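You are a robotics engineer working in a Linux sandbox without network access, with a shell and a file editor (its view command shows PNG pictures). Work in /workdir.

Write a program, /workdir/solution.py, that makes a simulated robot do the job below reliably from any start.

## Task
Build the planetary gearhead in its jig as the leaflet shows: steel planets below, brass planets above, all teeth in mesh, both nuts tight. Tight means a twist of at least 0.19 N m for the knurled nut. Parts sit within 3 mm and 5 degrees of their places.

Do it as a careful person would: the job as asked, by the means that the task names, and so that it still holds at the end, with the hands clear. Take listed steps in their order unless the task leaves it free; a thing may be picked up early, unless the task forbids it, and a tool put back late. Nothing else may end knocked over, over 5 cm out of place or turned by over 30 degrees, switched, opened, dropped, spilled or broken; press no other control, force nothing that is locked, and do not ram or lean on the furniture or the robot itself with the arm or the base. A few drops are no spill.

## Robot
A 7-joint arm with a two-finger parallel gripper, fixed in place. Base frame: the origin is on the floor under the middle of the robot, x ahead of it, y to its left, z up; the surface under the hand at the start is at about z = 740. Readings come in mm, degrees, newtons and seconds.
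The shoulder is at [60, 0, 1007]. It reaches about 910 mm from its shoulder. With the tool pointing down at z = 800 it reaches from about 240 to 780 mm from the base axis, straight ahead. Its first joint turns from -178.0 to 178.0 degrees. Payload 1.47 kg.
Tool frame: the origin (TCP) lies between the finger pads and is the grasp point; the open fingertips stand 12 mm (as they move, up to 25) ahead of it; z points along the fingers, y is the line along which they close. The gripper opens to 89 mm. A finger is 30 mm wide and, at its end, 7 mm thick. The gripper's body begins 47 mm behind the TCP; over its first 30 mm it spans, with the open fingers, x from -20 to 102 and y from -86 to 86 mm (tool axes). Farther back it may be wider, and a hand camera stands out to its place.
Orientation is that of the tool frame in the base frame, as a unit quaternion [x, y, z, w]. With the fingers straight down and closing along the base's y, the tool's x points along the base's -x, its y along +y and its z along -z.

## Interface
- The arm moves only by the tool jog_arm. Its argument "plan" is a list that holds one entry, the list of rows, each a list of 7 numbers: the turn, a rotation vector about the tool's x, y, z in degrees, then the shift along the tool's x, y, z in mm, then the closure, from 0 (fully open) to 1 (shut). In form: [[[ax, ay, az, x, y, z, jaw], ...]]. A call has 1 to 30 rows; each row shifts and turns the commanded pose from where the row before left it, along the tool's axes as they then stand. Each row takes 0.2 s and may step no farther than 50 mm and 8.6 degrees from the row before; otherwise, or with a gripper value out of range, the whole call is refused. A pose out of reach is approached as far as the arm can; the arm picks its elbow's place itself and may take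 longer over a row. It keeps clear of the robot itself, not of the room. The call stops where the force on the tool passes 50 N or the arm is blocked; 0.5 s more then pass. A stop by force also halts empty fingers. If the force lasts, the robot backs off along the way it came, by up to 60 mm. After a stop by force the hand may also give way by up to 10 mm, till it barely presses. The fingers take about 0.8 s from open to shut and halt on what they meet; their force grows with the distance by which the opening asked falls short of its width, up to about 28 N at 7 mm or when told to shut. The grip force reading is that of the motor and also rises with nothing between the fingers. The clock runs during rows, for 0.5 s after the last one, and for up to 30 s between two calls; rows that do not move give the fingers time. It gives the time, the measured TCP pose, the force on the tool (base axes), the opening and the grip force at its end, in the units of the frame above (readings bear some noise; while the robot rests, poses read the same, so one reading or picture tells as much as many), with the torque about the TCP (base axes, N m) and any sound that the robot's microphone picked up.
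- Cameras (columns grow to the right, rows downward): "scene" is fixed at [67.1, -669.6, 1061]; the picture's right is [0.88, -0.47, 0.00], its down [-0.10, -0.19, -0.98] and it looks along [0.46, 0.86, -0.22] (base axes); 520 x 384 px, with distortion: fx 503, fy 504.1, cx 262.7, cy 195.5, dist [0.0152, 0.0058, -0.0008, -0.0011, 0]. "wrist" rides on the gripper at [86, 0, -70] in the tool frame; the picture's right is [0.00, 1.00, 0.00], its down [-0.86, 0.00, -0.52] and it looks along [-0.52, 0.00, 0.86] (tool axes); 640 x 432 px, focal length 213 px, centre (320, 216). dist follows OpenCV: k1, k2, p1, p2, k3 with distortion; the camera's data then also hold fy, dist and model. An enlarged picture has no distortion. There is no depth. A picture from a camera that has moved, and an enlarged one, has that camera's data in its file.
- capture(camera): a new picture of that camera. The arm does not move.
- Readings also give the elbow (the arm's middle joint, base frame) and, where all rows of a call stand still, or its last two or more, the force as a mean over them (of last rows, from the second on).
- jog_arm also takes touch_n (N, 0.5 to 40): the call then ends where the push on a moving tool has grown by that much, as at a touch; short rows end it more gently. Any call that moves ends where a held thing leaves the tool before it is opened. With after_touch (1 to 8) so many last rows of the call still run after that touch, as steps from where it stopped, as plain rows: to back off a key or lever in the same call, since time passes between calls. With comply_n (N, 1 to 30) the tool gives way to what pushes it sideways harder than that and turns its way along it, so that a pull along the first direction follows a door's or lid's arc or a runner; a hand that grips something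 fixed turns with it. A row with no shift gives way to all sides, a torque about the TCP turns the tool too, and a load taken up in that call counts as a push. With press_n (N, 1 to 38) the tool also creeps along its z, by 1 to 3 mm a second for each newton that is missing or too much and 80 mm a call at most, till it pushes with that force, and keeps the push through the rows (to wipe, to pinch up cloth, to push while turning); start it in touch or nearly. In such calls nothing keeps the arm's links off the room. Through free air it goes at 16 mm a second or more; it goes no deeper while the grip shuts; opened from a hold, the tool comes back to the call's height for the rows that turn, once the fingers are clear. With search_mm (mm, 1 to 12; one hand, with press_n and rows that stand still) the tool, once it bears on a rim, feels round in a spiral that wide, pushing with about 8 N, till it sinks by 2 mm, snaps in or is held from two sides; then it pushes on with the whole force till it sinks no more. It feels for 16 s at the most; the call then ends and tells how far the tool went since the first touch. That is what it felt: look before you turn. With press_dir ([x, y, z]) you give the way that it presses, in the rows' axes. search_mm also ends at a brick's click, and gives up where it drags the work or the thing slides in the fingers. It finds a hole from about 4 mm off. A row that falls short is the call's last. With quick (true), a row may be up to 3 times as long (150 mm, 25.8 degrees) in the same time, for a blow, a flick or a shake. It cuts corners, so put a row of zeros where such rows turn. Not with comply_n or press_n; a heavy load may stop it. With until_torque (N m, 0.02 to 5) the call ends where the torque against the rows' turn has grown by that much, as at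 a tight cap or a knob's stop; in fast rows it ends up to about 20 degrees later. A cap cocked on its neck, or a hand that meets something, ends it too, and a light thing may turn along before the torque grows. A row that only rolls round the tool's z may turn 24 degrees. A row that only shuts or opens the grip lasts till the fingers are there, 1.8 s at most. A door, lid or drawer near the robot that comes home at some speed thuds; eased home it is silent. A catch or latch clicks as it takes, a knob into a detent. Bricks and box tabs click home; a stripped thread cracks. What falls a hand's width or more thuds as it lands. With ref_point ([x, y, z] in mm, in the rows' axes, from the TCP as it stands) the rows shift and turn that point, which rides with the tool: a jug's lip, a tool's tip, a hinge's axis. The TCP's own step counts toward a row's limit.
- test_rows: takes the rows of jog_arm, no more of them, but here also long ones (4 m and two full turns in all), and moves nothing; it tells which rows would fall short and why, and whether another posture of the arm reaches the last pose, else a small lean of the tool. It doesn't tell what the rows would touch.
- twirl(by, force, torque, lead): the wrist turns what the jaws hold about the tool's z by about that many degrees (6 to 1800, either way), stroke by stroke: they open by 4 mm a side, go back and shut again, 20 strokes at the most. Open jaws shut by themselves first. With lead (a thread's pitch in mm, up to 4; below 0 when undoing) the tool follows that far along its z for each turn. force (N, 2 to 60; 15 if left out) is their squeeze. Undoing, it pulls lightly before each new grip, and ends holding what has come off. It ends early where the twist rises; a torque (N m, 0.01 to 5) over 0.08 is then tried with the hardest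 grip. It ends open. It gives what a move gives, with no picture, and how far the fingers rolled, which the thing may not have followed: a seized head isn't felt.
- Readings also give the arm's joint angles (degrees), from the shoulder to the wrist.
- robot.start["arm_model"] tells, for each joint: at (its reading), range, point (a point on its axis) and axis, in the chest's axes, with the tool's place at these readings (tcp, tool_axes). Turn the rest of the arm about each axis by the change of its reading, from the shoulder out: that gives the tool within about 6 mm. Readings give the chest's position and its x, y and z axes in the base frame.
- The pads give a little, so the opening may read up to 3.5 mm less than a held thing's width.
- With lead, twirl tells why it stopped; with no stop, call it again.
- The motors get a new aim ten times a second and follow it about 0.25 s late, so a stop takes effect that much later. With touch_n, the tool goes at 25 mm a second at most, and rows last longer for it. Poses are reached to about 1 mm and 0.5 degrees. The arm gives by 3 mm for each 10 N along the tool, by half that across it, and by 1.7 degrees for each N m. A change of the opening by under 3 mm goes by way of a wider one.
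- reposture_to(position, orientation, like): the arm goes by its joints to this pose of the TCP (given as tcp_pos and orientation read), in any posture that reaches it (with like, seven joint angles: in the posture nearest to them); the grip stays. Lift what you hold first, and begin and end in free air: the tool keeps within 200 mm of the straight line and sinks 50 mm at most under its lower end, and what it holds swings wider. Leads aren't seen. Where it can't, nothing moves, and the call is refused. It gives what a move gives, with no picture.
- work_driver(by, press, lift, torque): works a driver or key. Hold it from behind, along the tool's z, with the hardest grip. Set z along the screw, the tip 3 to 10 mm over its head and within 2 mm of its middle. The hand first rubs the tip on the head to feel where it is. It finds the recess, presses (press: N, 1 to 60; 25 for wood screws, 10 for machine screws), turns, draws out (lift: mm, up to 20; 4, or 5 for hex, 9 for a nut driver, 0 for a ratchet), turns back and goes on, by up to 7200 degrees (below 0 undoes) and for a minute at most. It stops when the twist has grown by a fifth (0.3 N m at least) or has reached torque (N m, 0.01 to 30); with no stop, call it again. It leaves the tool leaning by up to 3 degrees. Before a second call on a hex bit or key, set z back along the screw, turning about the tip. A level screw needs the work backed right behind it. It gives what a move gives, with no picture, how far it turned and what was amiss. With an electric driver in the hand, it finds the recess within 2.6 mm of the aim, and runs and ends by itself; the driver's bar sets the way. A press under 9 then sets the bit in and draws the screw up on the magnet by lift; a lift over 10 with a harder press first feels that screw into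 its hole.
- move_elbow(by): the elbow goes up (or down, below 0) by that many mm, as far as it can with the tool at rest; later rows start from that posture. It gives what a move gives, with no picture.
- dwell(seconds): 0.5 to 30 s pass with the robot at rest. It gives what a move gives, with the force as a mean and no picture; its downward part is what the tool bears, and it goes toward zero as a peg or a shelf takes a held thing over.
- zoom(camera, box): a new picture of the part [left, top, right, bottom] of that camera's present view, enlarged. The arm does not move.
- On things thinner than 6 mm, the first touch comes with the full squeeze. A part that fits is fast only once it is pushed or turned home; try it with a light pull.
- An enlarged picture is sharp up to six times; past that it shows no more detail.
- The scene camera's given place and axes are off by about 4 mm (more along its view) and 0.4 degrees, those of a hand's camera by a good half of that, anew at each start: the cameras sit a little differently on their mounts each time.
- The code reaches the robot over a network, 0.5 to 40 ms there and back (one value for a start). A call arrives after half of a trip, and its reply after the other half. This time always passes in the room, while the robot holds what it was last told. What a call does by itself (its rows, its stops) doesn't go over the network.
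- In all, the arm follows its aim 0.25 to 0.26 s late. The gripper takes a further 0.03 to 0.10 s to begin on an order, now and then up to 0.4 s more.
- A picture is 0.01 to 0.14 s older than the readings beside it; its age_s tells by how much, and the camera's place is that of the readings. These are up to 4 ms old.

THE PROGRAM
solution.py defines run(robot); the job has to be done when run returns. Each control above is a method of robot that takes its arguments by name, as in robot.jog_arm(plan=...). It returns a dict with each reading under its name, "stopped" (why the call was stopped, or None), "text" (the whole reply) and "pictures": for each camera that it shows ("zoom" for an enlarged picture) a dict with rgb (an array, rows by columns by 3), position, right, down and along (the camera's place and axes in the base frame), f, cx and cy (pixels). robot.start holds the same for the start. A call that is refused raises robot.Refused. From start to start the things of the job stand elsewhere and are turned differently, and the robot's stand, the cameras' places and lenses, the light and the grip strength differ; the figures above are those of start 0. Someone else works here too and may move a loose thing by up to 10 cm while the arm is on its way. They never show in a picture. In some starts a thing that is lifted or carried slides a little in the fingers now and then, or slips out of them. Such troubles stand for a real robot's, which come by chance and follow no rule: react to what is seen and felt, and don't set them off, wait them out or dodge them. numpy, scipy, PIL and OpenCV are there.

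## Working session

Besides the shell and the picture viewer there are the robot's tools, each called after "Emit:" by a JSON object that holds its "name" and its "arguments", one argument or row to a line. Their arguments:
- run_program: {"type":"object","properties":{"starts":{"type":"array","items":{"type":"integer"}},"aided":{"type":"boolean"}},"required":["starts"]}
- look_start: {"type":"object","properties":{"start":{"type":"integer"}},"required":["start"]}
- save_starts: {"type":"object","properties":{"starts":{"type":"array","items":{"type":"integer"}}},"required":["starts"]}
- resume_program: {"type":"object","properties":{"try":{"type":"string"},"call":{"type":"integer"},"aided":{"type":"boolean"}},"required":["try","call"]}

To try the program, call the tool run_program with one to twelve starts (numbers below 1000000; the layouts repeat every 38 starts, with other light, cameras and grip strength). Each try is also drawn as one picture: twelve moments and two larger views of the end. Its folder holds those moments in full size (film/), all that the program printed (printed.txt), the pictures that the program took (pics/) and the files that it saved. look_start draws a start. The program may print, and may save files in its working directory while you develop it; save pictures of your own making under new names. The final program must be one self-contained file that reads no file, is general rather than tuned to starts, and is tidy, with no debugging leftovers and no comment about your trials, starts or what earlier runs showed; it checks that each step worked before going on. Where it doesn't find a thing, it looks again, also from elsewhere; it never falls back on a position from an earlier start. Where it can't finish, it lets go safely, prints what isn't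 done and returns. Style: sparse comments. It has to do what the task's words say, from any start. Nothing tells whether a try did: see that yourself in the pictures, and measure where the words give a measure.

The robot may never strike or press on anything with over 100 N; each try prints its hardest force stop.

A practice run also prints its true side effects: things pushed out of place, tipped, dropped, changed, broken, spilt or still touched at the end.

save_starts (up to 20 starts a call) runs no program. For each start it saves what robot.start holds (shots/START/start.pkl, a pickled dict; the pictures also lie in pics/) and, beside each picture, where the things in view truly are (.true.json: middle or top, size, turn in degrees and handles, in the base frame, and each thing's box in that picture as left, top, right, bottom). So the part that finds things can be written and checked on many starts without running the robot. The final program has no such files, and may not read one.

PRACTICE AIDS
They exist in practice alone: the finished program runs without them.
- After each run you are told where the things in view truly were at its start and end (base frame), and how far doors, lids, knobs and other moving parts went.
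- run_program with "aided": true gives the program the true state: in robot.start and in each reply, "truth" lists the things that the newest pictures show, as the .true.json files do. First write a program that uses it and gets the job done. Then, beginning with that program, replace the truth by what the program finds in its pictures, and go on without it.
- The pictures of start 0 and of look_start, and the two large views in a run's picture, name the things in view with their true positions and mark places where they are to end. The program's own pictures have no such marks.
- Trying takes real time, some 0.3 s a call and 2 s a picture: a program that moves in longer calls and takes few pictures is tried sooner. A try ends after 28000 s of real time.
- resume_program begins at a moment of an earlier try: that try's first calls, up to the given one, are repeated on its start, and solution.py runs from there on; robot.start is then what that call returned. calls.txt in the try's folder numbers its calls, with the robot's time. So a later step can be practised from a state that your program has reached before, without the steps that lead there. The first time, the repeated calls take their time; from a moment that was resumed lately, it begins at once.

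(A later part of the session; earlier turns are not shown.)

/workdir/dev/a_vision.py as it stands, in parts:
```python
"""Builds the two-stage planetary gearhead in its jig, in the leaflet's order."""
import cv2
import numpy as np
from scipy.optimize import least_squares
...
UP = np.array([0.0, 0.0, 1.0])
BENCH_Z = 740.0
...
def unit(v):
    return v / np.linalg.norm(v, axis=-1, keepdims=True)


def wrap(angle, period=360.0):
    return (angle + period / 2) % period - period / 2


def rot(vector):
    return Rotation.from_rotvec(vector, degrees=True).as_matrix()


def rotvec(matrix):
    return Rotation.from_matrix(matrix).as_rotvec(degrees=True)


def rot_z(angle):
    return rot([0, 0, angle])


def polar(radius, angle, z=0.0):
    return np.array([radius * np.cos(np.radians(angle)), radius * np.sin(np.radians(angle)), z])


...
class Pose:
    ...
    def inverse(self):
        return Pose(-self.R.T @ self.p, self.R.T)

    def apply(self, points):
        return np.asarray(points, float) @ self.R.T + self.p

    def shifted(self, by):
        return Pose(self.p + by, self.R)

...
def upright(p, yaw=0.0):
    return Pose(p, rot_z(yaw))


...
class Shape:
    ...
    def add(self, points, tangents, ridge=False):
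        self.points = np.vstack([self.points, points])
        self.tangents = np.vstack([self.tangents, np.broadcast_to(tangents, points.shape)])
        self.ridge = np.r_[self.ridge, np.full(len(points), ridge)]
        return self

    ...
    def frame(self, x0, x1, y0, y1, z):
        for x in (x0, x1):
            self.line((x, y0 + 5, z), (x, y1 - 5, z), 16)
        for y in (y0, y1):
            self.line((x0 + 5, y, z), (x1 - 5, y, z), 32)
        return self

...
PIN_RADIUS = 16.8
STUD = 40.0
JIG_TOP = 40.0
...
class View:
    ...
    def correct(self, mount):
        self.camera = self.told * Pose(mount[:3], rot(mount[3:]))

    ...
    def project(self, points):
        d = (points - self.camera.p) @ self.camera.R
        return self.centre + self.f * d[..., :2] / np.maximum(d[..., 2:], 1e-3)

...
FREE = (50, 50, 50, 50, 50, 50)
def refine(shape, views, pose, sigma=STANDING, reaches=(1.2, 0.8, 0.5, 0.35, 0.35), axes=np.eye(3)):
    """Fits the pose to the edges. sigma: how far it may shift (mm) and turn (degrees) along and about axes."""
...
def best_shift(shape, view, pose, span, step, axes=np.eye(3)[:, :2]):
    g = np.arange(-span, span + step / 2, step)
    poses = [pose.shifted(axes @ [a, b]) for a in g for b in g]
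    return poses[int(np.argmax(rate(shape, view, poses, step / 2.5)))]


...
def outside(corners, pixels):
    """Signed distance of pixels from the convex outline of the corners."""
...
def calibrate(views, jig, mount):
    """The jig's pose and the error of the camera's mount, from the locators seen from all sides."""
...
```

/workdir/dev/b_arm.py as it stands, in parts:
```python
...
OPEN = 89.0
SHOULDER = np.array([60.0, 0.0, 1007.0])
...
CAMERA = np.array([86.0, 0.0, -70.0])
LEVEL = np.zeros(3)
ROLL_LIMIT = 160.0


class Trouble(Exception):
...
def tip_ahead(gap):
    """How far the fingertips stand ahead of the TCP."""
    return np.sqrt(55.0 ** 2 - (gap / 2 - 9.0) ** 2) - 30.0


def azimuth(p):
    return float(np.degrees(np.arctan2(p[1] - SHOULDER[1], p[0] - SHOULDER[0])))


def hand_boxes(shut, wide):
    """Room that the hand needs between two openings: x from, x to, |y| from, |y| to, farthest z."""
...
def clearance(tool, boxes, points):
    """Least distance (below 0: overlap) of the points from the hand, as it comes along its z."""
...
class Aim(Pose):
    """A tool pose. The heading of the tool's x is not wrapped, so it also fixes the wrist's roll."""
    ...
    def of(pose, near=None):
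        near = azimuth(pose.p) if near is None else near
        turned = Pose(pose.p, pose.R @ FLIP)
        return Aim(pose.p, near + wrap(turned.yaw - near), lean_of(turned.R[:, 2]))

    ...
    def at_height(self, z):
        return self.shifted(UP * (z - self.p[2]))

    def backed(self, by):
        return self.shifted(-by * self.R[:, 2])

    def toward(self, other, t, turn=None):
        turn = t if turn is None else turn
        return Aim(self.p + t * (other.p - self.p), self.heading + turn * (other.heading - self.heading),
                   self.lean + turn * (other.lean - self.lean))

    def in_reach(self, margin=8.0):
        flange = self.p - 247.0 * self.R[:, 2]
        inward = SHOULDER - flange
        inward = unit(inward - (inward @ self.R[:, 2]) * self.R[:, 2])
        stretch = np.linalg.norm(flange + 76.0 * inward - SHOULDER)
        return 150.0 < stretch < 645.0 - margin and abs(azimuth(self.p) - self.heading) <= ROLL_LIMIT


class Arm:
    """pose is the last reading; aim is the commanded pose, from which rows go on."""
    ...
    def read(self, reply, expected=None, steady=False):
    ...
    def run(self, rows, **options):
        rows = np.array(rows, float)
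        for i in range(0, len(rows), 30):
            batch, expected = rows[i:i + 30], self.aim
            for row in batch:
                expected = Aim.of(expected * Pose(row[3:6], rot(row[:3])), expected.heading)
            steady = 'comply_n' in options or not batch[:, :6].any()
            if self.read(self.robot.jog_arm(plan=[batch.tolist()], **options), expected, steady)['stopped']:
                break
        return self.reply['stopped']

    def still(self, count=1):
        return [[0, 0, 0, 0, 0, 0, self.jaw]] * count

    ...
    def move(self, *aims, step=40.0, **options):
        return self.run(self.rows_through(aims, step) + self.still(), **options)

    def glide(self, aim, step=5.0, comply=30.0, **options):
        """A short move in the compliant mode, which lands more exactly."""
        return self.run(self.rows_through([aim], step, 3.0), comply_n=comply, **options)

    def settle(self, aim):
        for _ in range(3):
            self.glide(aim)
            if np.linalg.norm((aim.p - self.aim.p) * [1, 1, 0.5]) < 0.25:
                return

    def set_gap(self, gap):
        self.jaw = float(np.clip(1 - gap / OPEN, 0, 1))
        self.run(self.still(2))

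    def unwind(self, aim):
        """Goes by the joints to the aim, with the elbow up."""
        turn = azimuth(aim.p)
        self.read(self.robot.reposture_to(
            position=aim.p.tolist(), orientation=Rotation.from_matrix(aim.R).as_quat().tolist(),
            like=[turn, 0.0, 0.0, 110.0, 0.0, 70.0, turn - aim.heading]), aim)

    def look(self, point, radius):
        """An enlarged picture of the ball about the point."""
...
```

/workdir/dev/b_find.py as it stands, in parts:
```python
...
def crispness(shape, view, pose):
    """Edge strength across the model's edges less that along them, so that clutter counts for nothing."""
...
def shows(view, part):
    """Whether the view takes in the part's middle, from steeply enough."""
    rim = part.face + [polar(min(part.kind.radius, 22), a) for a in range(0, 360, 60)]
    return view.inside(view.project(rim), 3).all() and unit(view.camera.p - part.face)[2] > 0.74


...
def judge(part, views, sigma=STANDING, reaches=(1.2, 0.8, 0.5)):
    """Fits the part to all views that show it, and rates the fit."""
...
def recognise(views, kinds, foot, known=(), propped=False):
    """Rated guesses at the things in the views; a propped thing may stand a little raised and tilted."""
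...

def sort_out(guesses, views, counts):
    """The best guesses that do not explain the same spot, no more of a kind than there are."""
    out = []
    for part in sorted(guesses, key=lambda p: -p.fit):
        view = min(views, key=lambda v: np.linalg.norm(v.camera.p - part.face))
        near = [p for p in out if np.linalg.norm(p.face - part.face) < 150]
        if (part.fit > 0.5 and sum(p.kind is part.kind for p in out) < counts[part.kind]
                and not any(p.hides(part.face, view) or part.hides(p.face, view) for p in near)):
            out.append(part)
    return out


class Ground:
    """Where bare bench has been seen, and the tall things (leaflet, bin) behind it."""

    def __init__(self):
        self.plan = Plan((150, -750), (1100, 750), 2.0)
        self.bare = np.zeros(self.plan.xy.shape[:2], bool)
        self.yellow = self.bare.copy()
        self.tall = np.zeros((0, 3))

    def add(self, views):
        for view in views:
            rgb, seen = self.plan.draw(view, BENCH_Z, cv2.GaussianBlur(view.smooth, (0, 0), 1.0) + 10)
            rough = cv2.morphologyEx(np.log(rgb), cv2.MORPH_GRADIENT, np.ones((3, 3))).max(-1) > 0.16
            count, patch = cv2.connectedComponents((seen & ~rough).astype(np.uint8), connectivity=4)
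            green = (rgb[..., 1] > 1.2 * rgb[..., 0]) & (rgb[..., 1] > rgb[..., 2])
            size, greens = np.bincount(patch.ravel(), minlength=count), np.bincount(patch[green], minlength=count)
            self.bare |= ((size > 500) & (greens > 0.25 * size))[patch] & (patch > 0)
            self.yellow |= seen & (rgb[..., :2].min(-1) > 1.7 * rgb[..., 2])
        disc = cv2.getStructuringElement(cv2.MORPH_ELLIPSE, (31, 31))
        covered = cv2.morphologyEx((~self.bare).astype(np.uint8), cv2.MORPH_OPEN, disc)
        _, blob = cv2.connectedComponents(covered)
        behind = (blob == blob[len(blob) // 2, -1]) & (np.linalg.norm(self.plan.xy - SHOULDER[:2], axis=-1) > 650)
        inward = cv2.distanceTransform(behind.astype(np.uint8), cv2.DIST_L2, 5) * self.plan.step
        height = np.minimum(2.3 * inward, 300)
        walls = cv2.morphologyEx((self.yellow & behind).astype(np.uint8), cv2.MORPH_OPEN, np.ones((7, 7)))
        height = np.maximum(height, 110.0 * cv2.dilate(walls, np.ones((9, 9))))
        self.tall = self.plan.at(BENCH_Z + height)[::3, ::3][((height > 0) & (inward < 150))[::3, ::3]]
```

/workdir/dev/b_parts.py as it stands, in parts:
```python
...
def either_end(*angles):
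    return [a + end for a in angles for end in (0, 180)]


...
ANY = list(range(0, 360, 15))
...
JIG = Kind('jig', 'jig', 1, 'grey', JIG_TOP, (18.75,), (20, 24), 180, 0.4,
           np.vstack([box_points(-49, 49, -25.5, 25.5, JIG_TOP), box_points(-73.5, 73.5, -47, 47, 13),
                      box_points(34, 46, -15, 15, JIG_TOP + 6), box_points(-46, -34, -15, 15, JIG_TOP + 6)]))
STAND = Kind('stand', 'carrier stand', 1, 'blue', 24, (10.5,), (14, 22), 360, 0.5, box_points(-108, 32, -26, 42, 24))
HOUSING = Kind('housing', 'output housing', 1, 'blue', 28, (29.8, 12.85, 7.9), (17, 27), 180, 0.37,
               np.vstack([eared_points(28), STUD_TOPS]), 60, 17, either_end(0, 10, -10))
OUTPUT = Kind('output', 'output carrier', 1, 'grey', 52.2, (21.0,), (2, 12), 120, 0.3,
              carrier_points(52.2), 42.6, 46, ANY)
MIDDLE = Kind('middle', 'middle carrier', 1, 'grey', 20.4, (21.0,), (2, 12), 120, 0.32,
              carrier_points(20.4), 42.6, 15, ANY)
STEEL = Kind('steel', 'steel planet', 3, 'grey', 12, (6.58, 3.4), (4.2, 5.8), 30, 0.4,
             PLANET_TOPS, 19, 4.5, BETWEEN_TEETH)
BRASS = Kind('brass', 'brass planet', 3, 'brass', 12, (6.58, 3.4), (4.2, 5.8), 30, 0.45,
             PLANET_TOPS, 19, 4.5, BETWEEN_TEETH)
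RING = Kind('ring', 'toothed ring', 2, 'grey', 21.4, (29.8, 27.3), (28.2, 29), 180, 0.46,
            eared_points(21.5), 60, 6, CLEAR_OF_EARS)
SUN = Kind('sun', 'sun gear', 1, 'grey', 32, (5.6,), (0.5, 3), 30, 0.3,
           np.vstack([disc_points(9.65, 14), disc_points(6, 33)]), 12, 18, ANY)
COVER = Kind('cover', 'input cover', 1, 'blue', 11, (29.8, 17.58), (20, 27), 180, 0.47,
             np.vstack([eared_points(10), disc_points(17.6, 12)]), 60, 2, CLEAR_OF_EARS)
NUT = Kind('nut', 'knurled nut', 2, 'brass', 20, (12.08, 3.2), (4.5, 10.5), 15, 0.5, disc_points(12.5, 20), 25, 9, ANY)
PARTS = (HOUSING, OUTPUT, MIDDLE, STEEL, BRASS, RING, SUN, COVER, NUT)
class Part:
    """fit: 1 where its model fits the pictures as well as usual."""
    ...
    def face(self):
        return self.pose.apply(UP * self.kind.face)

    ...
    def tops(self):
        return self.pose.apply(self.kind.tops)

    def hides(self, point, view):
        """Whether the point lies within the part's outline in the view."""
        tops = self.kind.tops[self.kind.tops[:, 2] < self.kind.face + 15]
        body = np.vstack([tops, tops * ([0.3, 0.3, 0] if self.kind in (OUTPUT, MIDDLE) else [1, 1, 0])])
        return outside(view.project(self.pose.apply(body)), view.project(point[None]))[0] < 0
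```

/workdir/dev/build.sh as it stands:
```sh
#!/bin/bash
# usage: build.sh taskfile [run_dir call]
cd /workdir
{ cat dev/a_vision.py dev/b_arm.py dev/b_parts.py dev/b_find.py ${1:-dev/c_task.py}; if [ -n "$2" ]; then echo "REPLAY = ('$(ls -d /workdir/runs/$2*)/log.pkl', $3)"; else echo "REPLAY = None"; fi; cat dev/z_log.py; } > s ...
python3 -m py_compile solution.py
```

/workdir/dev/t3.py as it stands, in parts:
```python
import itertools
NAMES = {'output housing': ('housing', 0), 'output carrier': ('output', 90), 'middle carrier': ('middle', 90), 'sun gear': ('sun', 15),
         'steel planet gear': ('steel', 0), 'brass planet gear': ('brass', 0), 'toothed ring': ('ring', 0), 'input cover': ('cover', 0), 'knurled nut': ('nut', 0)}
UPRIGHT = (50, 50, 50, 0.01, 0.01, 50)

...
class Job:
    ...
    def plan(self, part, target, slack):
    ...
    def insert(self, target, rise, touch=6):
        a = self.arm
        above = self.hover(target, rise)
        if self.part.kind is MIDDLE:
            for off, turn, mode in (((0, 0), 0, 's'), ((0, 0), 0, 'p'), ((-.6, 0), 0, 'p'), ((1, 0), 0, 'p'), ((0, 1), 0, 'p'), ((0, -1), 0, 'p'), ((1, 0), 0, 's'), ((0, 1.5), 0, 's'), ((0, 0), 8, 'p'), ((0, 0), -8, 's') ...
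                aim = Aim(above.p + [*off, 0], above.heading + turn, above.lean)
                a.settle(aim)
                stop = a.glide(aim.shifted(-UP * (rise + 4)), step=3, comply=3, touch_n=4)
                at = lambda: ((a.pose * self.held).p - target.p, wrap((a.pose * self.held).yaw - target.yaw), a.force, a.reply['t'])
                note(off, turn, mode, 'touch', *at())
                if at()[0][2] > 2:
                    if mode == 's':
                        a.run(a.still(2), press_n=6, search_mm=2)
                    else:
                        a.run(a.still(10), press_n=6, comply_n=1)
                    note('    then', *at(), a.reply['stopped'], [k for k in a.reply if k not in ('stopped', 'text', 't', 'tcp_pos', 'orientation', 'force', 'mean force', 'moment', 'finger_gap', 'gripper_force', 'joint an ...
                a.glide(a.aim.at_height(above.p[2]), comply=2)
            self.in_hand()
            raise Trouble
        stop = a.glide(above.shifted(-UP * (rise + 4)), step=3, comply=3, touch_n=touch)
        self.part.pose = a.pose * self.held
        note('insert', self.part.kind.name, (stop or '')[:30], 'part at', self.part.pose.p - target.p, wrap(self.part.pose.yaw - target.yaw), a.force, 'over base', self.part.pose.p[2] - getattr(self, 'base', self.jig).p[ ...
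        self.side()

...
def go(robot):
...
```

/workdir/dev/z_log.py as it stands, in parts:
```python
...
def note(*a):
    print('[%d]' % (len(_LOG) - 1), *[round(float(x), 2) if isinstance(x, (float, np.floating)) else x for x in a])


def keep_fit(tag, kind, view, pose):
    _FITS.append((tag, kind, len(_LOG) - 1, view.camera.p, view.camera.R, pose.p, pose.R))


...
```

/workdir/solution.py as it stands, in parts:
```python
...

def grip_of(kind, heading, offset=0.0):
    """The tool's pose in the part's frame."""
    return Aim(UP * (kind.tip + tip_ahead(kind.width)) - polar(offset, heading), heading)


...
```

View /tmp/b.png

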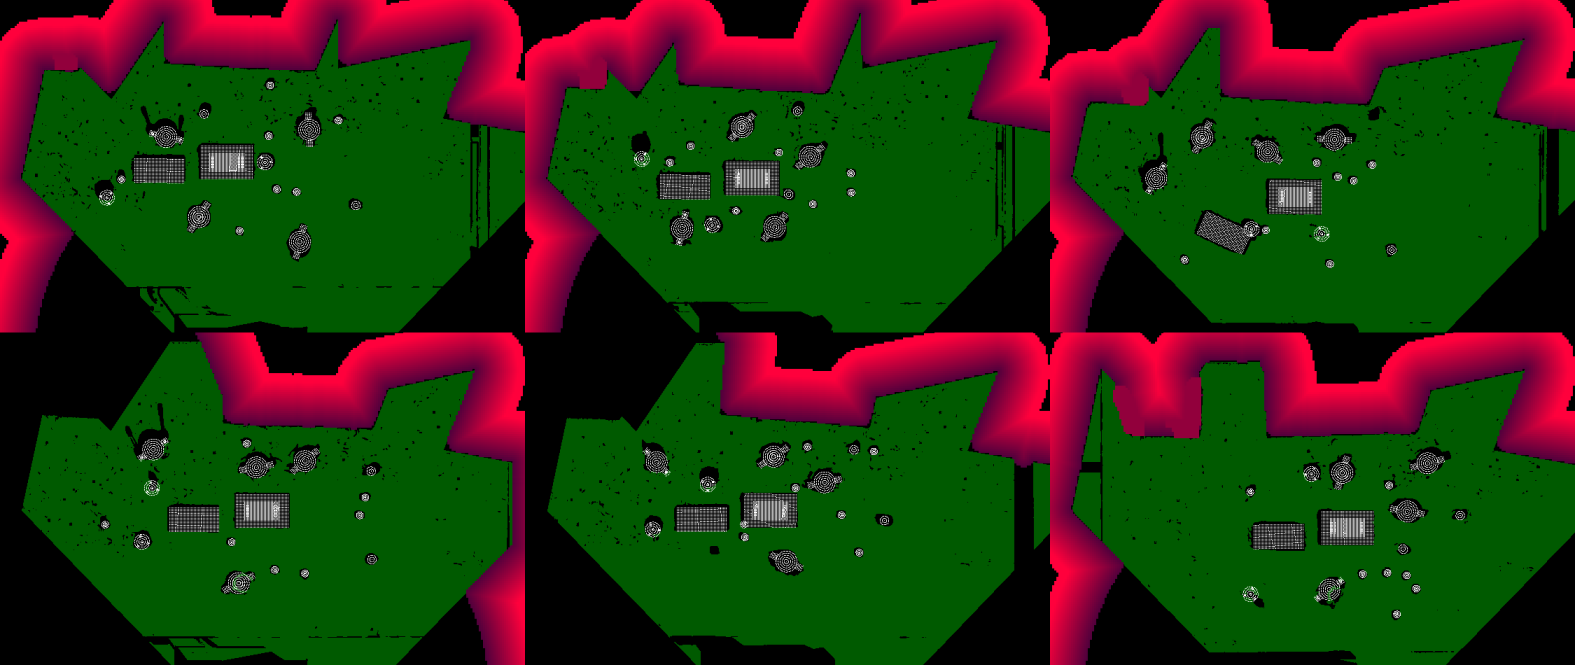

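```bash
cd /workdir; python3 - <<'E'
s=open('dev/b_find.py').read()
a=s.index("        disc = cv2.getStructuringElement"); b=s.index("        inward = cv2.dist")
s=s[:a]+'''        disc = cv2.getStructuringElement(cv2.MORPH_ELLIPSE, (41, 41))
        covered = cv2.morphologyEx((~self.bare).astype(np.uint8), cv2.MORPH_OPEN, disc) > 0
        behind = covered & (self.plan.xy[..., 0] > 740)
'''+s[b:]
open('dev/b_find.py','w').write(s)

s=open('dev/b_arm.py').read()
s=s.replace('''    def in_reach(self, margin=8.0):
        flange = self.p - 247.0 * self.R[:, 2]
        inward = SHOULDER - flange
        inward = unit(inward - (inward @ self.R[:, 2]) * self.R[:, 2])
        stretch = np.linalg.norm(flange + 76.0 * inward - SHOULDER)
        return 150.0 < stretch < 645.0 - margin and abs(azimuth(self.p) - self.heading) <= ROLL_LIMIT
''','''    def stretch(self):
        """Distance of the wrist from the shoulder."""
        flange = self.p - 247.0 * self.R[:, 2]
        inward = SHOULDER - flange
        inward = unit(inward - (inward @ self.R[:, 2]) * self.R[:, 2])
        return float(np.linalg.norm(flange + 76.0 * inward - SHOULDER))

    def in_reach(self):
        return STRETCH[0] < self.stretch() < STRETCH[1] - 4 and abs(azimuth(self.p) - self.heading) <= ROLL_LIMIT

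    def pulled_in(self):
        """The nearest aim at this height that the arm reaches."""
        turn = azimuth(self.p)
        aim = Aim(self.p, turn + np.clip(self.heading - turn, -ROLL_LIMIT, ROLL_LIMIT), self.lean)
        for _ in range(3):
            aim = aim.shifted(polar(np.clip(aim.stretch(), *STRETCH) - aim.stretch(), turn))
        return aim
''')
s=s.replace("ROLL_LIMIT = 160.0\n","ROLL_LIMIT = 160.0\nSTRETCH = (150.0, 638.0)\n")
s=s.replace('''    def set_gap(self, gap):''','''    def press(self, force, rows, **options):
        self.run(self.still(rows), press_n=force, **options)

    def set_gap(self, gap):''')
open('dev/b_arm.py','w').write(s)

s=open('dev/b_parts.py').read()
s+='''def grip_of(kind, heading, offset=0.0, lean=0.0, at=None):
    """The tool's pose in the part's frame. lean tips the fingers toward the heading; at: where their tips go."""
    if at is None:
        at = UP * max(kind.tip, 1.5 + 15 * np.sin(np.radians(lean)))
    return Aim(at - polar(offset, heading), heading, polar(-lean, heading + 90)).backed(tip_ahead(kind.width))


'''
open('dev/b_parts.py','w').write(s)
s=open('dev/a_vision.py').read()
s=s.replace("import cv2\n","import itertools\n\nimport cv2\n")
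open('dev/a_vision.py','w').write(s)
E
cat > dev/c_task.py <<'E'
# ---------------------------------------------------------------- the work cell

THINGS = PARTS + (STAND,)
FOOT = SHOULDER * [1, 1, 0] + UP * BENCH_Z


def risk(room):
    return float(np.exp(-room / 2.0))


def near(points, centre, radius=150.0):
    return points[np.linalg.norm((points - centre)[:, :2], axis=1) < radius]


class Cell:
    """Keeps track of the things on the bench and moves the hand among them."""

    def __init__(self, robot):
        self.robot, self.arm, self.ground = robot, Arm(robot), Ground()
        self.jig = None
        self.loose, self.built = [], []
        self.part = self.held = None

    @property
    def bench(self):
        return self.jig.p[2] if self.jig else BENCH_Z

    def obstacles(self, *without):
        return np.vstack([self.ground.tall] + [p.tops for p in self.loose + self.built if p not in without])

    def safe_height(self, aims):
        arm, opening = self.arm, OPEN * (1 - self.arm.jaw)
        boxes = hand_boxes(0, max(opening, arm.gap))
        boxes[0, 4] = tip_ahead(min(opening, arm.gap) if self.part is None else arm.gap)
        if self.part:
            body = self.held.apply(np.vstack([self.part.kind.tops, self.part.kind.tops * [1, 1, 0]]))
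            boxes = np.vstack([boxes, [body[:, 0].min() - 3, body[:, 0].max() + 3, -1,
                                       np.abs(body[:, 1]).max() + 3, body[:, 2].max() + 1]])
        points, z = self.obstacles(), self.bench + boxes[:, 4].max() + 16
        for aim in aims:
            local = near(points, aim.p, 200)
            while clearance(aim.at_height(z), boxes, local) < 12 and z < BENCH_Z + 320:
                z += 5
        return z

    def travel(self, aim):
        """Goes up, across over all that is in the way, and down to the aim."""
        arm = self.arm
        count = int(np.linalg.norm(aim.p - arm.aim.p) / 15 + abs(aim.heading - arm.aim.heading) / 10) + 2
        z = self.safe_height([arm.aim.toward(aim, t) for t in np.linspace(0, 1, count)])
        stop = arm.move(*[a.at_height(max(z, a.p[2])).pulled_in() for a in (arm.aim, aim)], aim)
        if np.linalg.norm(arm.pose.p - aim.p) > 12:
            raise Trouble(f'the arm fell short of its aim ({stop})')

    def view_from(self, point, heading, height, back=0.0, side=0.0, roll=0.0):
        aim = Aim([0, 0, 0], heading, polar(roll, heading))
        eye = point + rot(aim.lean) @ rot_z(heading) @ [back, side, height]
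        aim = aim.shifted(eye - aim.R @ CAMERA).pulled_in()
        while self.safe_height([aim]) > BENCH_Z + 200 and aim.stretch() > 500:
            aim = aim.shifted(polar(-15, azimuth(aim.p)))
        self.travel(aim.at_height(max(aim.p[2], self.safe_height([aim]))).pulled_in())

    def two_views(self, point, heading, height, radius):
        views = []
        first = np.sign((self.arm.pose.p - point) @ polar(1, heading + 90)) or 1
        for side in (first, -first):
            self.view_from(point, heading, height, 0.5 * radius, 0.22 * height * side)
            views.append(self.arm.look(point, radius))
        return views

    def sweep(self, height=330.0, turn=90.0):
        """Pictures of the whole bench."""
        views = []
        for bearing in np.linspace(45, -45, 7) * (1 if self.arm.pose.p[1] > 0 else -1):
            aim = Aim([0, 0, 0], bearing + turn)
            aim = aim.shifted(FOOT + polar(540, bearing, height) + polar(50, bearing + turn) - aim.R @ CAMERA)
            if self.jig or views:
                self.travel(aim)
            else:
                self.arm.unwind(aim)
            views += [self.arm.look(FOOT + polar(r, bearing), 145) for r in (395, 690)]
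        self.ground.add(views)
        return views

    def find_jig(self):
        """Finds the jig and, on its locators, the error of the camera's mount; then all loose things."""
        for turn in (90, -90, 0):
            views = self.sweep(turn=turn)
            self.loose = sort_out(recognise(views, [JIG], BENCH_Z), views, {JIG: 1})
            if not self.loose:
                continue
            guess, close = self.loose[0].pose, []
            top = guess.apply(UP * JIG_TOP)
            self.loose = [Part(HOUSING, guess.shifted([x, y, 0])) for x in (-90, 0, 90) for y in (-90, 0, 90)]
            for heading, *place in ((90, 175, 0, 0, 0), (90, 190, 86, 0, 20), (135, 260, 60, 0, 0),
                                    (30, 185, 40, 0, -20), (-30, 185, 40, 0, 20), (-90, 175, 0, 0, 0),
                                    (-135, 260, 100, 0, 0), (-90, 190, 86, 0, -20)):
                self.view_from(top, heading, *place)
                close.append(self.arm.look(top, 62))
            guess = judge(Part(JIG, guess), close[:1], reaches=(5, 3, 2, 1.2)).pose
            jig, mount, count, error = calibrate(close, guess, np.zeros(6))
            note('jig', jig.p, jig.yaw, mount, count, error)
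            self.loose = []
            if count >= 12 and error < 0.3:
                self.jig, self.arm.mount, self.built = jig, mount, [Part(JIG, jig)]
                for view in views:
                    view.correct(mount)
                return self.take_stock(views, True)
        raise Trouble('the jig was not found')

    def take_stock(self, views, whole=False):
        """Brings the list of loose things up to date with the views."""
        counts = {k: k.count - sum(p.kind is k for p in self.built + [self.part] if p) for k in THINGS}
        kinds = [k for k in THINGS if counts[k] > 0]
        unseen = [p for p in self.loose if not whole and not all(shows(v, p) for v in views)]
        known = [judge(p, views) for p in self.loose if p not in unseen]
        guesses = recognise(views, kinds, self.bench, known)
        found = sort_out(guesses, views, counts, self.built, unseen)
        doubtful = [k for k in kinds if sum(p.kind is k and p.fit > 0.65 for p in found) < counts[k]]
        if doubtful:
            guesses = recognise(views, doubtful, self.bench + 8, guesses, True)
            found = sort_out(guesses, views, counts, self.built, unseen)
        self.loose = found
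        note('stock', len(found), [k.name for k in doubtful], ' '.join('%s %.2f' % (p.kind.name[:3], p.fit) for p in found if p not in unseen))
        for p in found:
            if p not in unseen and not whole:
                keep_fit('stock', p.kind.name, views[-1], p.pose)

    def locate(self, kind, choose):
        """A freshly seen loose part of that kind."""
        for attempt in range(8):
            parts = [p for p in self.loose if p.kind is kind]
            if parts:
                guess = choose(parts)
                turn = azimuth(guess.pose.p)
                heading = turn + np.clip(self.arm.aim.heading - turn + 70 * (attempt % 3), -120, 120)
                views = self.two_views(guess.pose.p, heading, 250, 85)
                self.ground.add(views)
                self.take_stock(views)
                parts = [p for p in self.loose if p.kind is kind and all(shows(v, p) for v in views)]
                if parts:
                    return choose(parts)
            if not any(p.kind is kind for p in self.loose):
                self.take_stock(self.sweep(turn=(90, -90, 0)[attempt % 3]), True)
        raise Trouble(f'no {kind.label} was found')

    def free_spot(self, part):
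        spots = np.array([FOOT + polar(r, a) for r in range(360, 640, 20) for a in range(-42, 43, 3)])
        spots = spots[spots[:, 0] > 400]
        points = self.obstacles()[:, :2]
        room = np.array([np.linalg.norm(points - s[:2], axis=1).min() for s in spots]) - part.kind.radius
        best = spots[np.argmax(np.minimum(room, 55) - 0.04 * np.linalg.norm(spots - part.pose.p, axis=1))]
        return np.r_[best[:2], self.bench]


# ---------------------------------------------------------------- handling

class Hand(Cell):
    """Picks parts up and puts them in place."""

    def place_costs(self, kind, target, offset, points, slack):
        boxes, out = hand_boxes(kind.width, kind.width + slack), {}
        for heading in kind.grips:
            aim = Aim.of(target * grip_of(kind, heading, offset))
            if aim.in_reach():
                out[heading] = (risk(clearance(aim, boxes, points)) + 0.004 * abs(offset)
                                + 2e-4 * abs(aim.heading - azimuth(aim.p)))
        return out

    def pick_cost(self, part, grip, points, width):
        aim = Aim.of(part.pose * grip)
        if not (aim.in_reach() and aim.backed(25).in_reach()):
            return np.inf
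        return risk(clearance(aim, hand_boxes(width, width + 8), points) - 2) + 2e-4 * abs(aim.heading - azimuth(aim.p))

    def direct_grip(self, part, target, slack):
        """The grip that suits both the part's place and its target, that target turned to suit, and the pick's cost."""
        kind, points, options = part.kind, self.obstacles(part), []
        here, there = near(points, part.pose.p), near(points, target.p)
        for offset in (0, 3, -3, 6, -6) if kind in (STEEL, BRASS) else (0,):
            places = self.place_costs(kind, target, offset, there, slack)
            for heading in kind.grips:
                pick = self.pick_cost(part, grip_of(kind, heading, offset), here, kind.width)
                pick += 0.004 * abs(wrap(heading, 180)) * (kind.period == 180)
                options += [(pick + cost, cost - min(places.values()) + pick, heading, offset, h - heading)
                            for h, cost in places.items() if (h - heading) % kind.period == 0]
        total, avoidable, heading, offset, turn = min(options)
        note('plan', kind.name, total, avoidable, heading, offset, turn)
        return grip_of(kind, heading, offset), target * upright([0, 0, 0], turn), avoidable

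    def any_grip(self, part, points):
        """The best grip for just moving the part, its width and its cost; the hand leans to reach far."""
        kind, options = part.kind, []
        holds = [(None, kind.width, kind.grips)]
        if kind is HOUSING:
            holds += [(np.array([s * STUD, 0, 52.0]), 5, ANY) for s in (1, -1)]
        if kind in (RING, COVER):
            holds = [(None, kind.width, kind.grips + either_end(45, -45))]
        for (at, width, headings), lean in itertools.product(holds, range(0, 36, 4)):
            for heading in headings if at is not None or kind is not HOUSING or not lean else ():
                if lean and abs(wrap(part.pose.yaw + heading - azimuth(part.pose.p))) > 65:
                    continue
                grip = grip_of(kind, heading, 0, lean, at, width)
                own = points if at is None else np.vstack([points, part.pose.apply(-at * [1, 1, 0] + UP * 95)])
                cost = self.pick_cost(part, grip, own, width) + 0.01 * lean
                options.append((cost, len(options), grip, width))
        cost, _, grip, width = min(options)
        return grip, width, cost

    def make_room(self, part):
        """Moves the part to a free spot within reach, or first a neighbour that is in the fingers' way."""
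        def best(p, *without):
            return self.any_grip(p, near(self.obstacles(p, *without), p.pose.p, 220))

        options = [(best(part)[2], part)]
        if options[0][0] > 1.0:
            others = [p for p in self.loose if p is not part and p.kind is not STAND
                      and np.linalg.norm(p.pose.p - part.pose.p) < p.kind.radius + part.kind.radius + 45]
            options += [(best(p)[2] + best(part, p)[2] + 0.3, p) for p in others]
        cost, part = min(options, key=lambda option: option[0])
        grip, width, _ = best(part)
        note('make room', part.kind.name, cost, grip.heading, grip.lean, width)
        if not np.isfinite(cost):
            raise Trouble(f'the {part.kind.label} is out of reach')
        self.pick(part, grip, width)
        self.set_down()

    def pick(self, part, grip, width):
        arm, kind = self.arm, part.kind
        rise = 25.0 if kind is HOUSING else kind.height - kind.tip + 10
        if width < 10:
            rise = 52.0
        arm.jaw = 1 - (width + 8) / OPEN
        self.travel(Aim.of(part.pose * grip).backed(rise))
        view = arm.look(part.face, kind.radius + 6)
        old = part.pose
        pose, _ = refine(kind.shape, [view], best_shift(kind.shape, view, part.pose, 2, 0.5))
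        fit = crispness(kind.shape, view, pose) / kind.usual
        keep_fit('before', kind.name, view, pose)
        note('before', kind.name, pose.p, pose.p - old.p, wrap(pose.yaw - old.yaw), 'fit', fit)
        if fit < 0.35:
            raise Trouble(f'the {kind.label} is no longer where it was')
        part.pose = Pose(pose.p, old.R) if kind is NUT else pose
        aim = Aim.of(part.pose * grip)
        arm.settle(aim.backed(rise))
        arm.glide(aim, touch_n=5)
        if np.linalg.norm(arm.pose.p - aim.p) > 3.5:
            arm.glide(aim.backed(rise))
            raise Trouble(f'the fingers met something beside the {kind.label}')
        arm.set_gap(0)
        note('gripped', arm.pose.p - aim.p, arm.gap, arm.force)
        if abs(arm.gap - width) > 3:
            arm.set_gap(max(width, arm.gap) + 8)
            arm.glide(aim.backed(rise))
            raise Trouble(f'the grip on the {kind.label} failed')
        self.loose.remove(part)
        self.part, self.held, self.width = part, arm.pose.inverse() * part.pose, arm.gap
        arm.glide(arm.aim.shifted(UP * 15), step=8)
        self.in_hand()

    def check_grip(self):
        if self.arm.gap < 0.6 * self.width:
            label, self.part = self.part.kind.label, None
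            raise Trouble(f'the {label} slipped out of the fingers')

    def in_hand(self):
        """Measures how the part sits in the fingers."""
        self.check_grip()
        arm, part, shape = self.arm, self.part, self.part.kind.shape
        old = part.pose = arm.pose * self.held
        view = arm.look(part.face, part.kind.radius + 4)
        pose = best_shift(shape, view, part.pose, 1.5, 0.5)
        pose, _ = refine(shape, [view], pose, (50, 50, 0.1, 1, 1, 0.01 if part.kind is NUT else 50), axes=arm.pose.R)
        free, _ = refine(shape, [view], pose, FREE)
        part.pose, self.held = pose, arm.pose.inverse() * pose
        keep_fit('hand', part.kind.name, view, pose)
        note('hand', part.kind.name, (pose.p - old.p) @ arm.pose.R, rotvec(pose.R @ old.R.T) @ arm.pose.R, 'fit', crispness(shape, view, pose) / part.kind.usual,
             'free', (free.p - pose.p) @ arm.pose.R, 'gap', arm.gap)

    def carry_to(self, pose):
        self.travel(Aim.of(pose * self.held.inverse()))
        self.in_hand()
        aim = Aim.of(pose * self.held.inverse())
        self.arm.settle(aim)
        return aim

    def height_over(self, target):
        self.check_grip()
        self.part.pose = self.arm.pose * self.held
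        return self.part.pose.p[2] - target.p[2]

    def release(self, slack):
        arm, part = self.arm, self.part
        if arm.force[2] > 2.5:
            arm.glide(arm.aim.shifted(UP * 0.25 * arm.force[2]))
        arm.set_gap(self.width + slack)
        self.part = None
        arm.glide(arm.aim.backed(20), step=7)
        return part

    def set_down(self):
        arm, part = self.arm, self.part
        for _ in range(3):
            spot = self.free_spot(part)
            turn = np.clip(arm.aim.heading - azimuth(arm.aim.p), -120, 120) + azimuth(spot) - arm.aim.heading
            target = upright(spot, (arm.pose * self.held).yaw + turn)
            above = self.carry_to(target.shifted(UP * 12))
            arm.glide(above.shifted(-UP * 22), step=2, touch_n=3)
            note('set down', self.height_over(target), spot)
            if self.height_over(target) < 7:
                break
            self.take_stock(self.two_views(spot, arm.aim.heading, 250, 85))
        self.loose.append(Part(self.release(8).kind, target))

    def fetch(self, kind, target, slack):
        """Picks up a part of that kind; returns the target, turned to suit the grip."""
        def choose(parts):
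            return min(parts, key=lambda p: np.linalg.norm(p.pose.p - FOOT - polar(480, 0)) - 200 * min(p.fit, 0.8))

        for moves_left in (2, 1, 0):
            part = self.locate(kind, choose)
            grip, turned, cost = self.direct_grip(part, target, slack)
            if cost < 1.0 or (np.isfinite(cost) and not moves_left):
                self.pick(part, grip, kind.width)
                return turned
            self.make_room(part)
        raise Trouble(f'the {kind.label} could not be gripped')

    def insert(self, target, rise):
        """Lowers the held part into its place, feeling for the way in where it stops short."""
        arm = self.arm
        for twist in (0, 0, 10, -10) if self.part.kind in (MIDDLE, SUN) else (0, 0, 0):
            above = self.carry_to((target * upright([0, 0, 0], twist)).shifted(UP * rise))
            note('above', arm.pose.p - above.p, above.lean)
            arm.glide(above.shifted(-UP * (rise + 5)), step=3, comply=2, touch_n=5)
            for options in ({'comply_n': 1}, {'search_mm': 2}) * 2:
                note('insert', self.part.kind.name, self.height_over(target), self.part.pose.p - target.p, arm.force, (arm.reply['stopped'] or '')[17:50])
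                if self.height_over(target) < 3.5:
                    return
                arm.press(7, 2 if 'search_mm' in options else 12, **options)
            if self.height_over(target) < 3.5:
                return
            arm.glide(arm.aim.at_height(above.p[2]), comply=2)
        raise Trouble(f'the {self.part.kind.label} would not go in')

    def inspect(self, part, *others):
        """Measures a part of the stack, and others beside it, from two sides."""
        radius = max(np.linalg.norm(p.face - part.face) + p.kind.radius for p in (part, *others)) + 4
        views = self.two_views(part.face, self.arm.aim.heading, 175, min(radius, 50))
        for p in (part, *others):
            old = p.pose
            small = p.kind.period < 120
            seen = judge(Part(p.kind, best_shift(p.kind.shape, views[0], p.pose, 1.5, 0.5)), views,
                         (50, 50, 50, 0.01, 0.01, 50) if small else FREE, (1.2, 0.8, 0.5, 0.35, 0.35))
            p.pose, p.fit = seen.pose, seen.fit
            keep_fit('placed', p.kind.name, views[-1], p.pose)
            note('inspect', p.kind.name, p.pose.p - self.built[min(1, len(self.built) - 1)].pose.p, 'moved', p.pose.p - old.p, 'yaw', p.pose.yaw, wrap(p.pose.yaw - old.yaw), 'tilt', p.pose.tilt, 'fit', p.fit)


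# ---------------------------------------------------------------- the job

class Job(Hand):
    def put(self, kind, target, rise, slack=6, others=()):
        for _ in range(5):
            try:
                self.insert(self.fetch(kind, target, slack), rise)
                part = self.release(slack)
                self.built.append(part)
                self.inspect(part, *others)
                return part
            except Trouble as trouble:
                note('TROUBLE', trouble)
                self.robot.capture(camera='scene')
                if self.part:
                    self.set_down()
        raise Trouble(f'the {kind.label} is not in its place')

    def level(self, z, turn=0.0):
        return self.base * upright(UP * z, turn)

    def pin_pose(self, carrier, i):
        """Where a planet goes, turned so that its teeth will meet those of the ring."""
        turn = carrier.pose.yaw - self.base.yaw
        return upright(carrier.pose.apply(polar(PIN_RADIUS, 120 * i, carrier.kind.face)), self.base.yaw - 2 * turn)

    def planets(self, kind, carrier):
        def cost(order):
            total, points = 0.0, near(self.obstacles(), carrier.face, 130)
            for i in order:
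                target = self.pin_pose(carrier, i)
                total += min(min(self.place_costs(kind, target, d, points, 4).values()) for d in (0, 3, -3, 6, -6))
                points = np.vstack([points, target.apply(kind.tops)])
            return total

        return [self.put(kind, self.pin_pose(carrier, i), 16, 4, [carrier])
                for i in min(itertools.permutations(range(3)), key=cost)]

    def sun_pose(self, planets, z):
        """The place between the planets, turned so that the teeth meet their gaps."""
        middle = np.mean([p.pose.p for p in planets], axis=0)
        turns = [2 * np.degrees(np.arctan2(*(p.pose.p - middle)[1::-1])) - p.pose.yaw + 15 for p in planets]
        turn = np.degrees(np.angle(np.exp(12j * np.radians(turns)).sum())) / 12
        note('sun pose', middle - self.base.p, wrap(np.array(turns) - self.base.yaw, 30))
        return upright([*middle[:2], self.base.p[2] + z], turn)

    def nut(self, side):
        arm = self.arm
        target = self.fetch(NUT, self.base * upright([side * STUD, 0, 67]), 8)
        above = self.carry_to(target.shifted(UP * 5))
        arm.glide(above.shifted(-UP * 20), step=2, comply=2, touch_n=4)
        note('nut touch', self.height_over(self.base), self.part.pose.p - target.p, arm.force)
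        arm.press(5, 8, comply_n=1)
        note('nut press', self.height_over(self.base), self.part.pose.p - target.p, arm.force)
        for _ in range(8):
            self.robot.zoom(camera='scene', box=[220, 150, 400, 283])
            arm.read(self.robot.twirl(by=1800, force=15, torque=0.28, lead=1.0))
            note('twirl', (arm.pose * self.held).p - target.p, arm.gap, arm.reply['text'].split('chest axes')[1].split('\n')[1:])
            if arm.reply['stopped']:
                break
        arm.jaw = 1 - arm.gap / OPEN
        self.part.pose = upright([*target.p[:2], self.base.p[2] + 53])
        self.built.append(self.release(10))
        self.inspect(self.built[-1])

    def build(self):
        self.find_jig()
        housing = self.put(HOUSING, self.jig.shifted(UP * 26), 22)
        self.base = upright(housing.pose.apply(UP * 28), housing.pose.yaw)
        output = self.put(OUTPUT, self.level(-44.2, 24), 49)
        steel = self.planets(STEEL, output)
        self.put(RING, self.level(0), 72, others=steel)
        target = self.sun_pose(steel, 8.5)
        turn = self.base.yaw + 21 + wrap(target.yaw - 15 - self.base.yaw - 21, 30)
        middle = self.put(MIDDLE, upright(target.p, turn), 17)
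        brass = self.planets(BRASS, middle)
        self.put(RING, self.level(21.5), 51, others=brass)
        self.put(SUN, self.sun_pose(brass, 29), 17, others=brass)
        self.put(COVER, self.level(43), 29)
        for side in (1, -1):
            self.nut(side)


def run(robot):
    try:
        Job(robot).build()
    except Trouble as trouble:
        print('Not finished:', trouble)
E
python3 - <<'E'
s=open('/workdir/dev/b_parts.py').read()
s=s.replace("lean=0.0, at=None):","lean=0.0, at=None, width=None):").replace(".backed(tip_ahead(kind.width))",".backed(tip_ahead(width or kind.width))")
open('/workdir/dev/b_parts.py','w').write(s)
s=open('/workdir/dev/b_find.py').read()
a=s.index("def sort_out"); b=s.index("class Ground")
s=s[:a]+'''def sort_out(guesses, views, counts, fixed=(), unseen=()):
    """The best guesses that do not explain the same spot, no more of a kind than there are."""
    out = []
    for part in sorted([*guesses, *unseen], key=lambda p: -(min(p.fit, 0.8) if p in unseen else p.fit)):
        view = min(views, key=lambda v: np.linalg.norm(v.camera.p - part.face))
        rivals = [p for p in [*out, *fixed] if np.linalg.norm(p.face - part.face) < 150]
        if (part.fit > 0.5 and sum(p.kind is part.kind for p in out) < counts[part.kind]
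                and not any(p.clashes(part, view) for p in rivals)):
            out.append(part)
    return out


'''+s[b:]
open('/workdir/dev/b_find.py','w').write(s)
s=open('/workdir/dev/b_parts.py').read()
a=s.index("    def hides"); b=s.index("def grip_of")
s=s[:a]+'''    def covers(self, other, view):
        """Whether the other's middle lies within this one's outline, in the view or from straight above."""
        outline = self.pose.apply(self.kind.tops[self.kind.tops[:, 2] < self.kind.face + 15])
        if outside(outline[:, :2], other.face[None, :2])[0] < 0:
            return True
        if self.kind in (JIG, STAND) and other.kind in (OUTPUT, MIDDLE):
            return False
        return outside(view.project(outline), view.project(other.face[None]))[0] < 0

    def clashes(self, other, view):
        return self.covers(other, view) or other.covers(self, view)


'''+s[b:]
open('/workdir/dev/b_parts.py','w').write(s)
E
dev/build.sh
```

```text
(no output)
```

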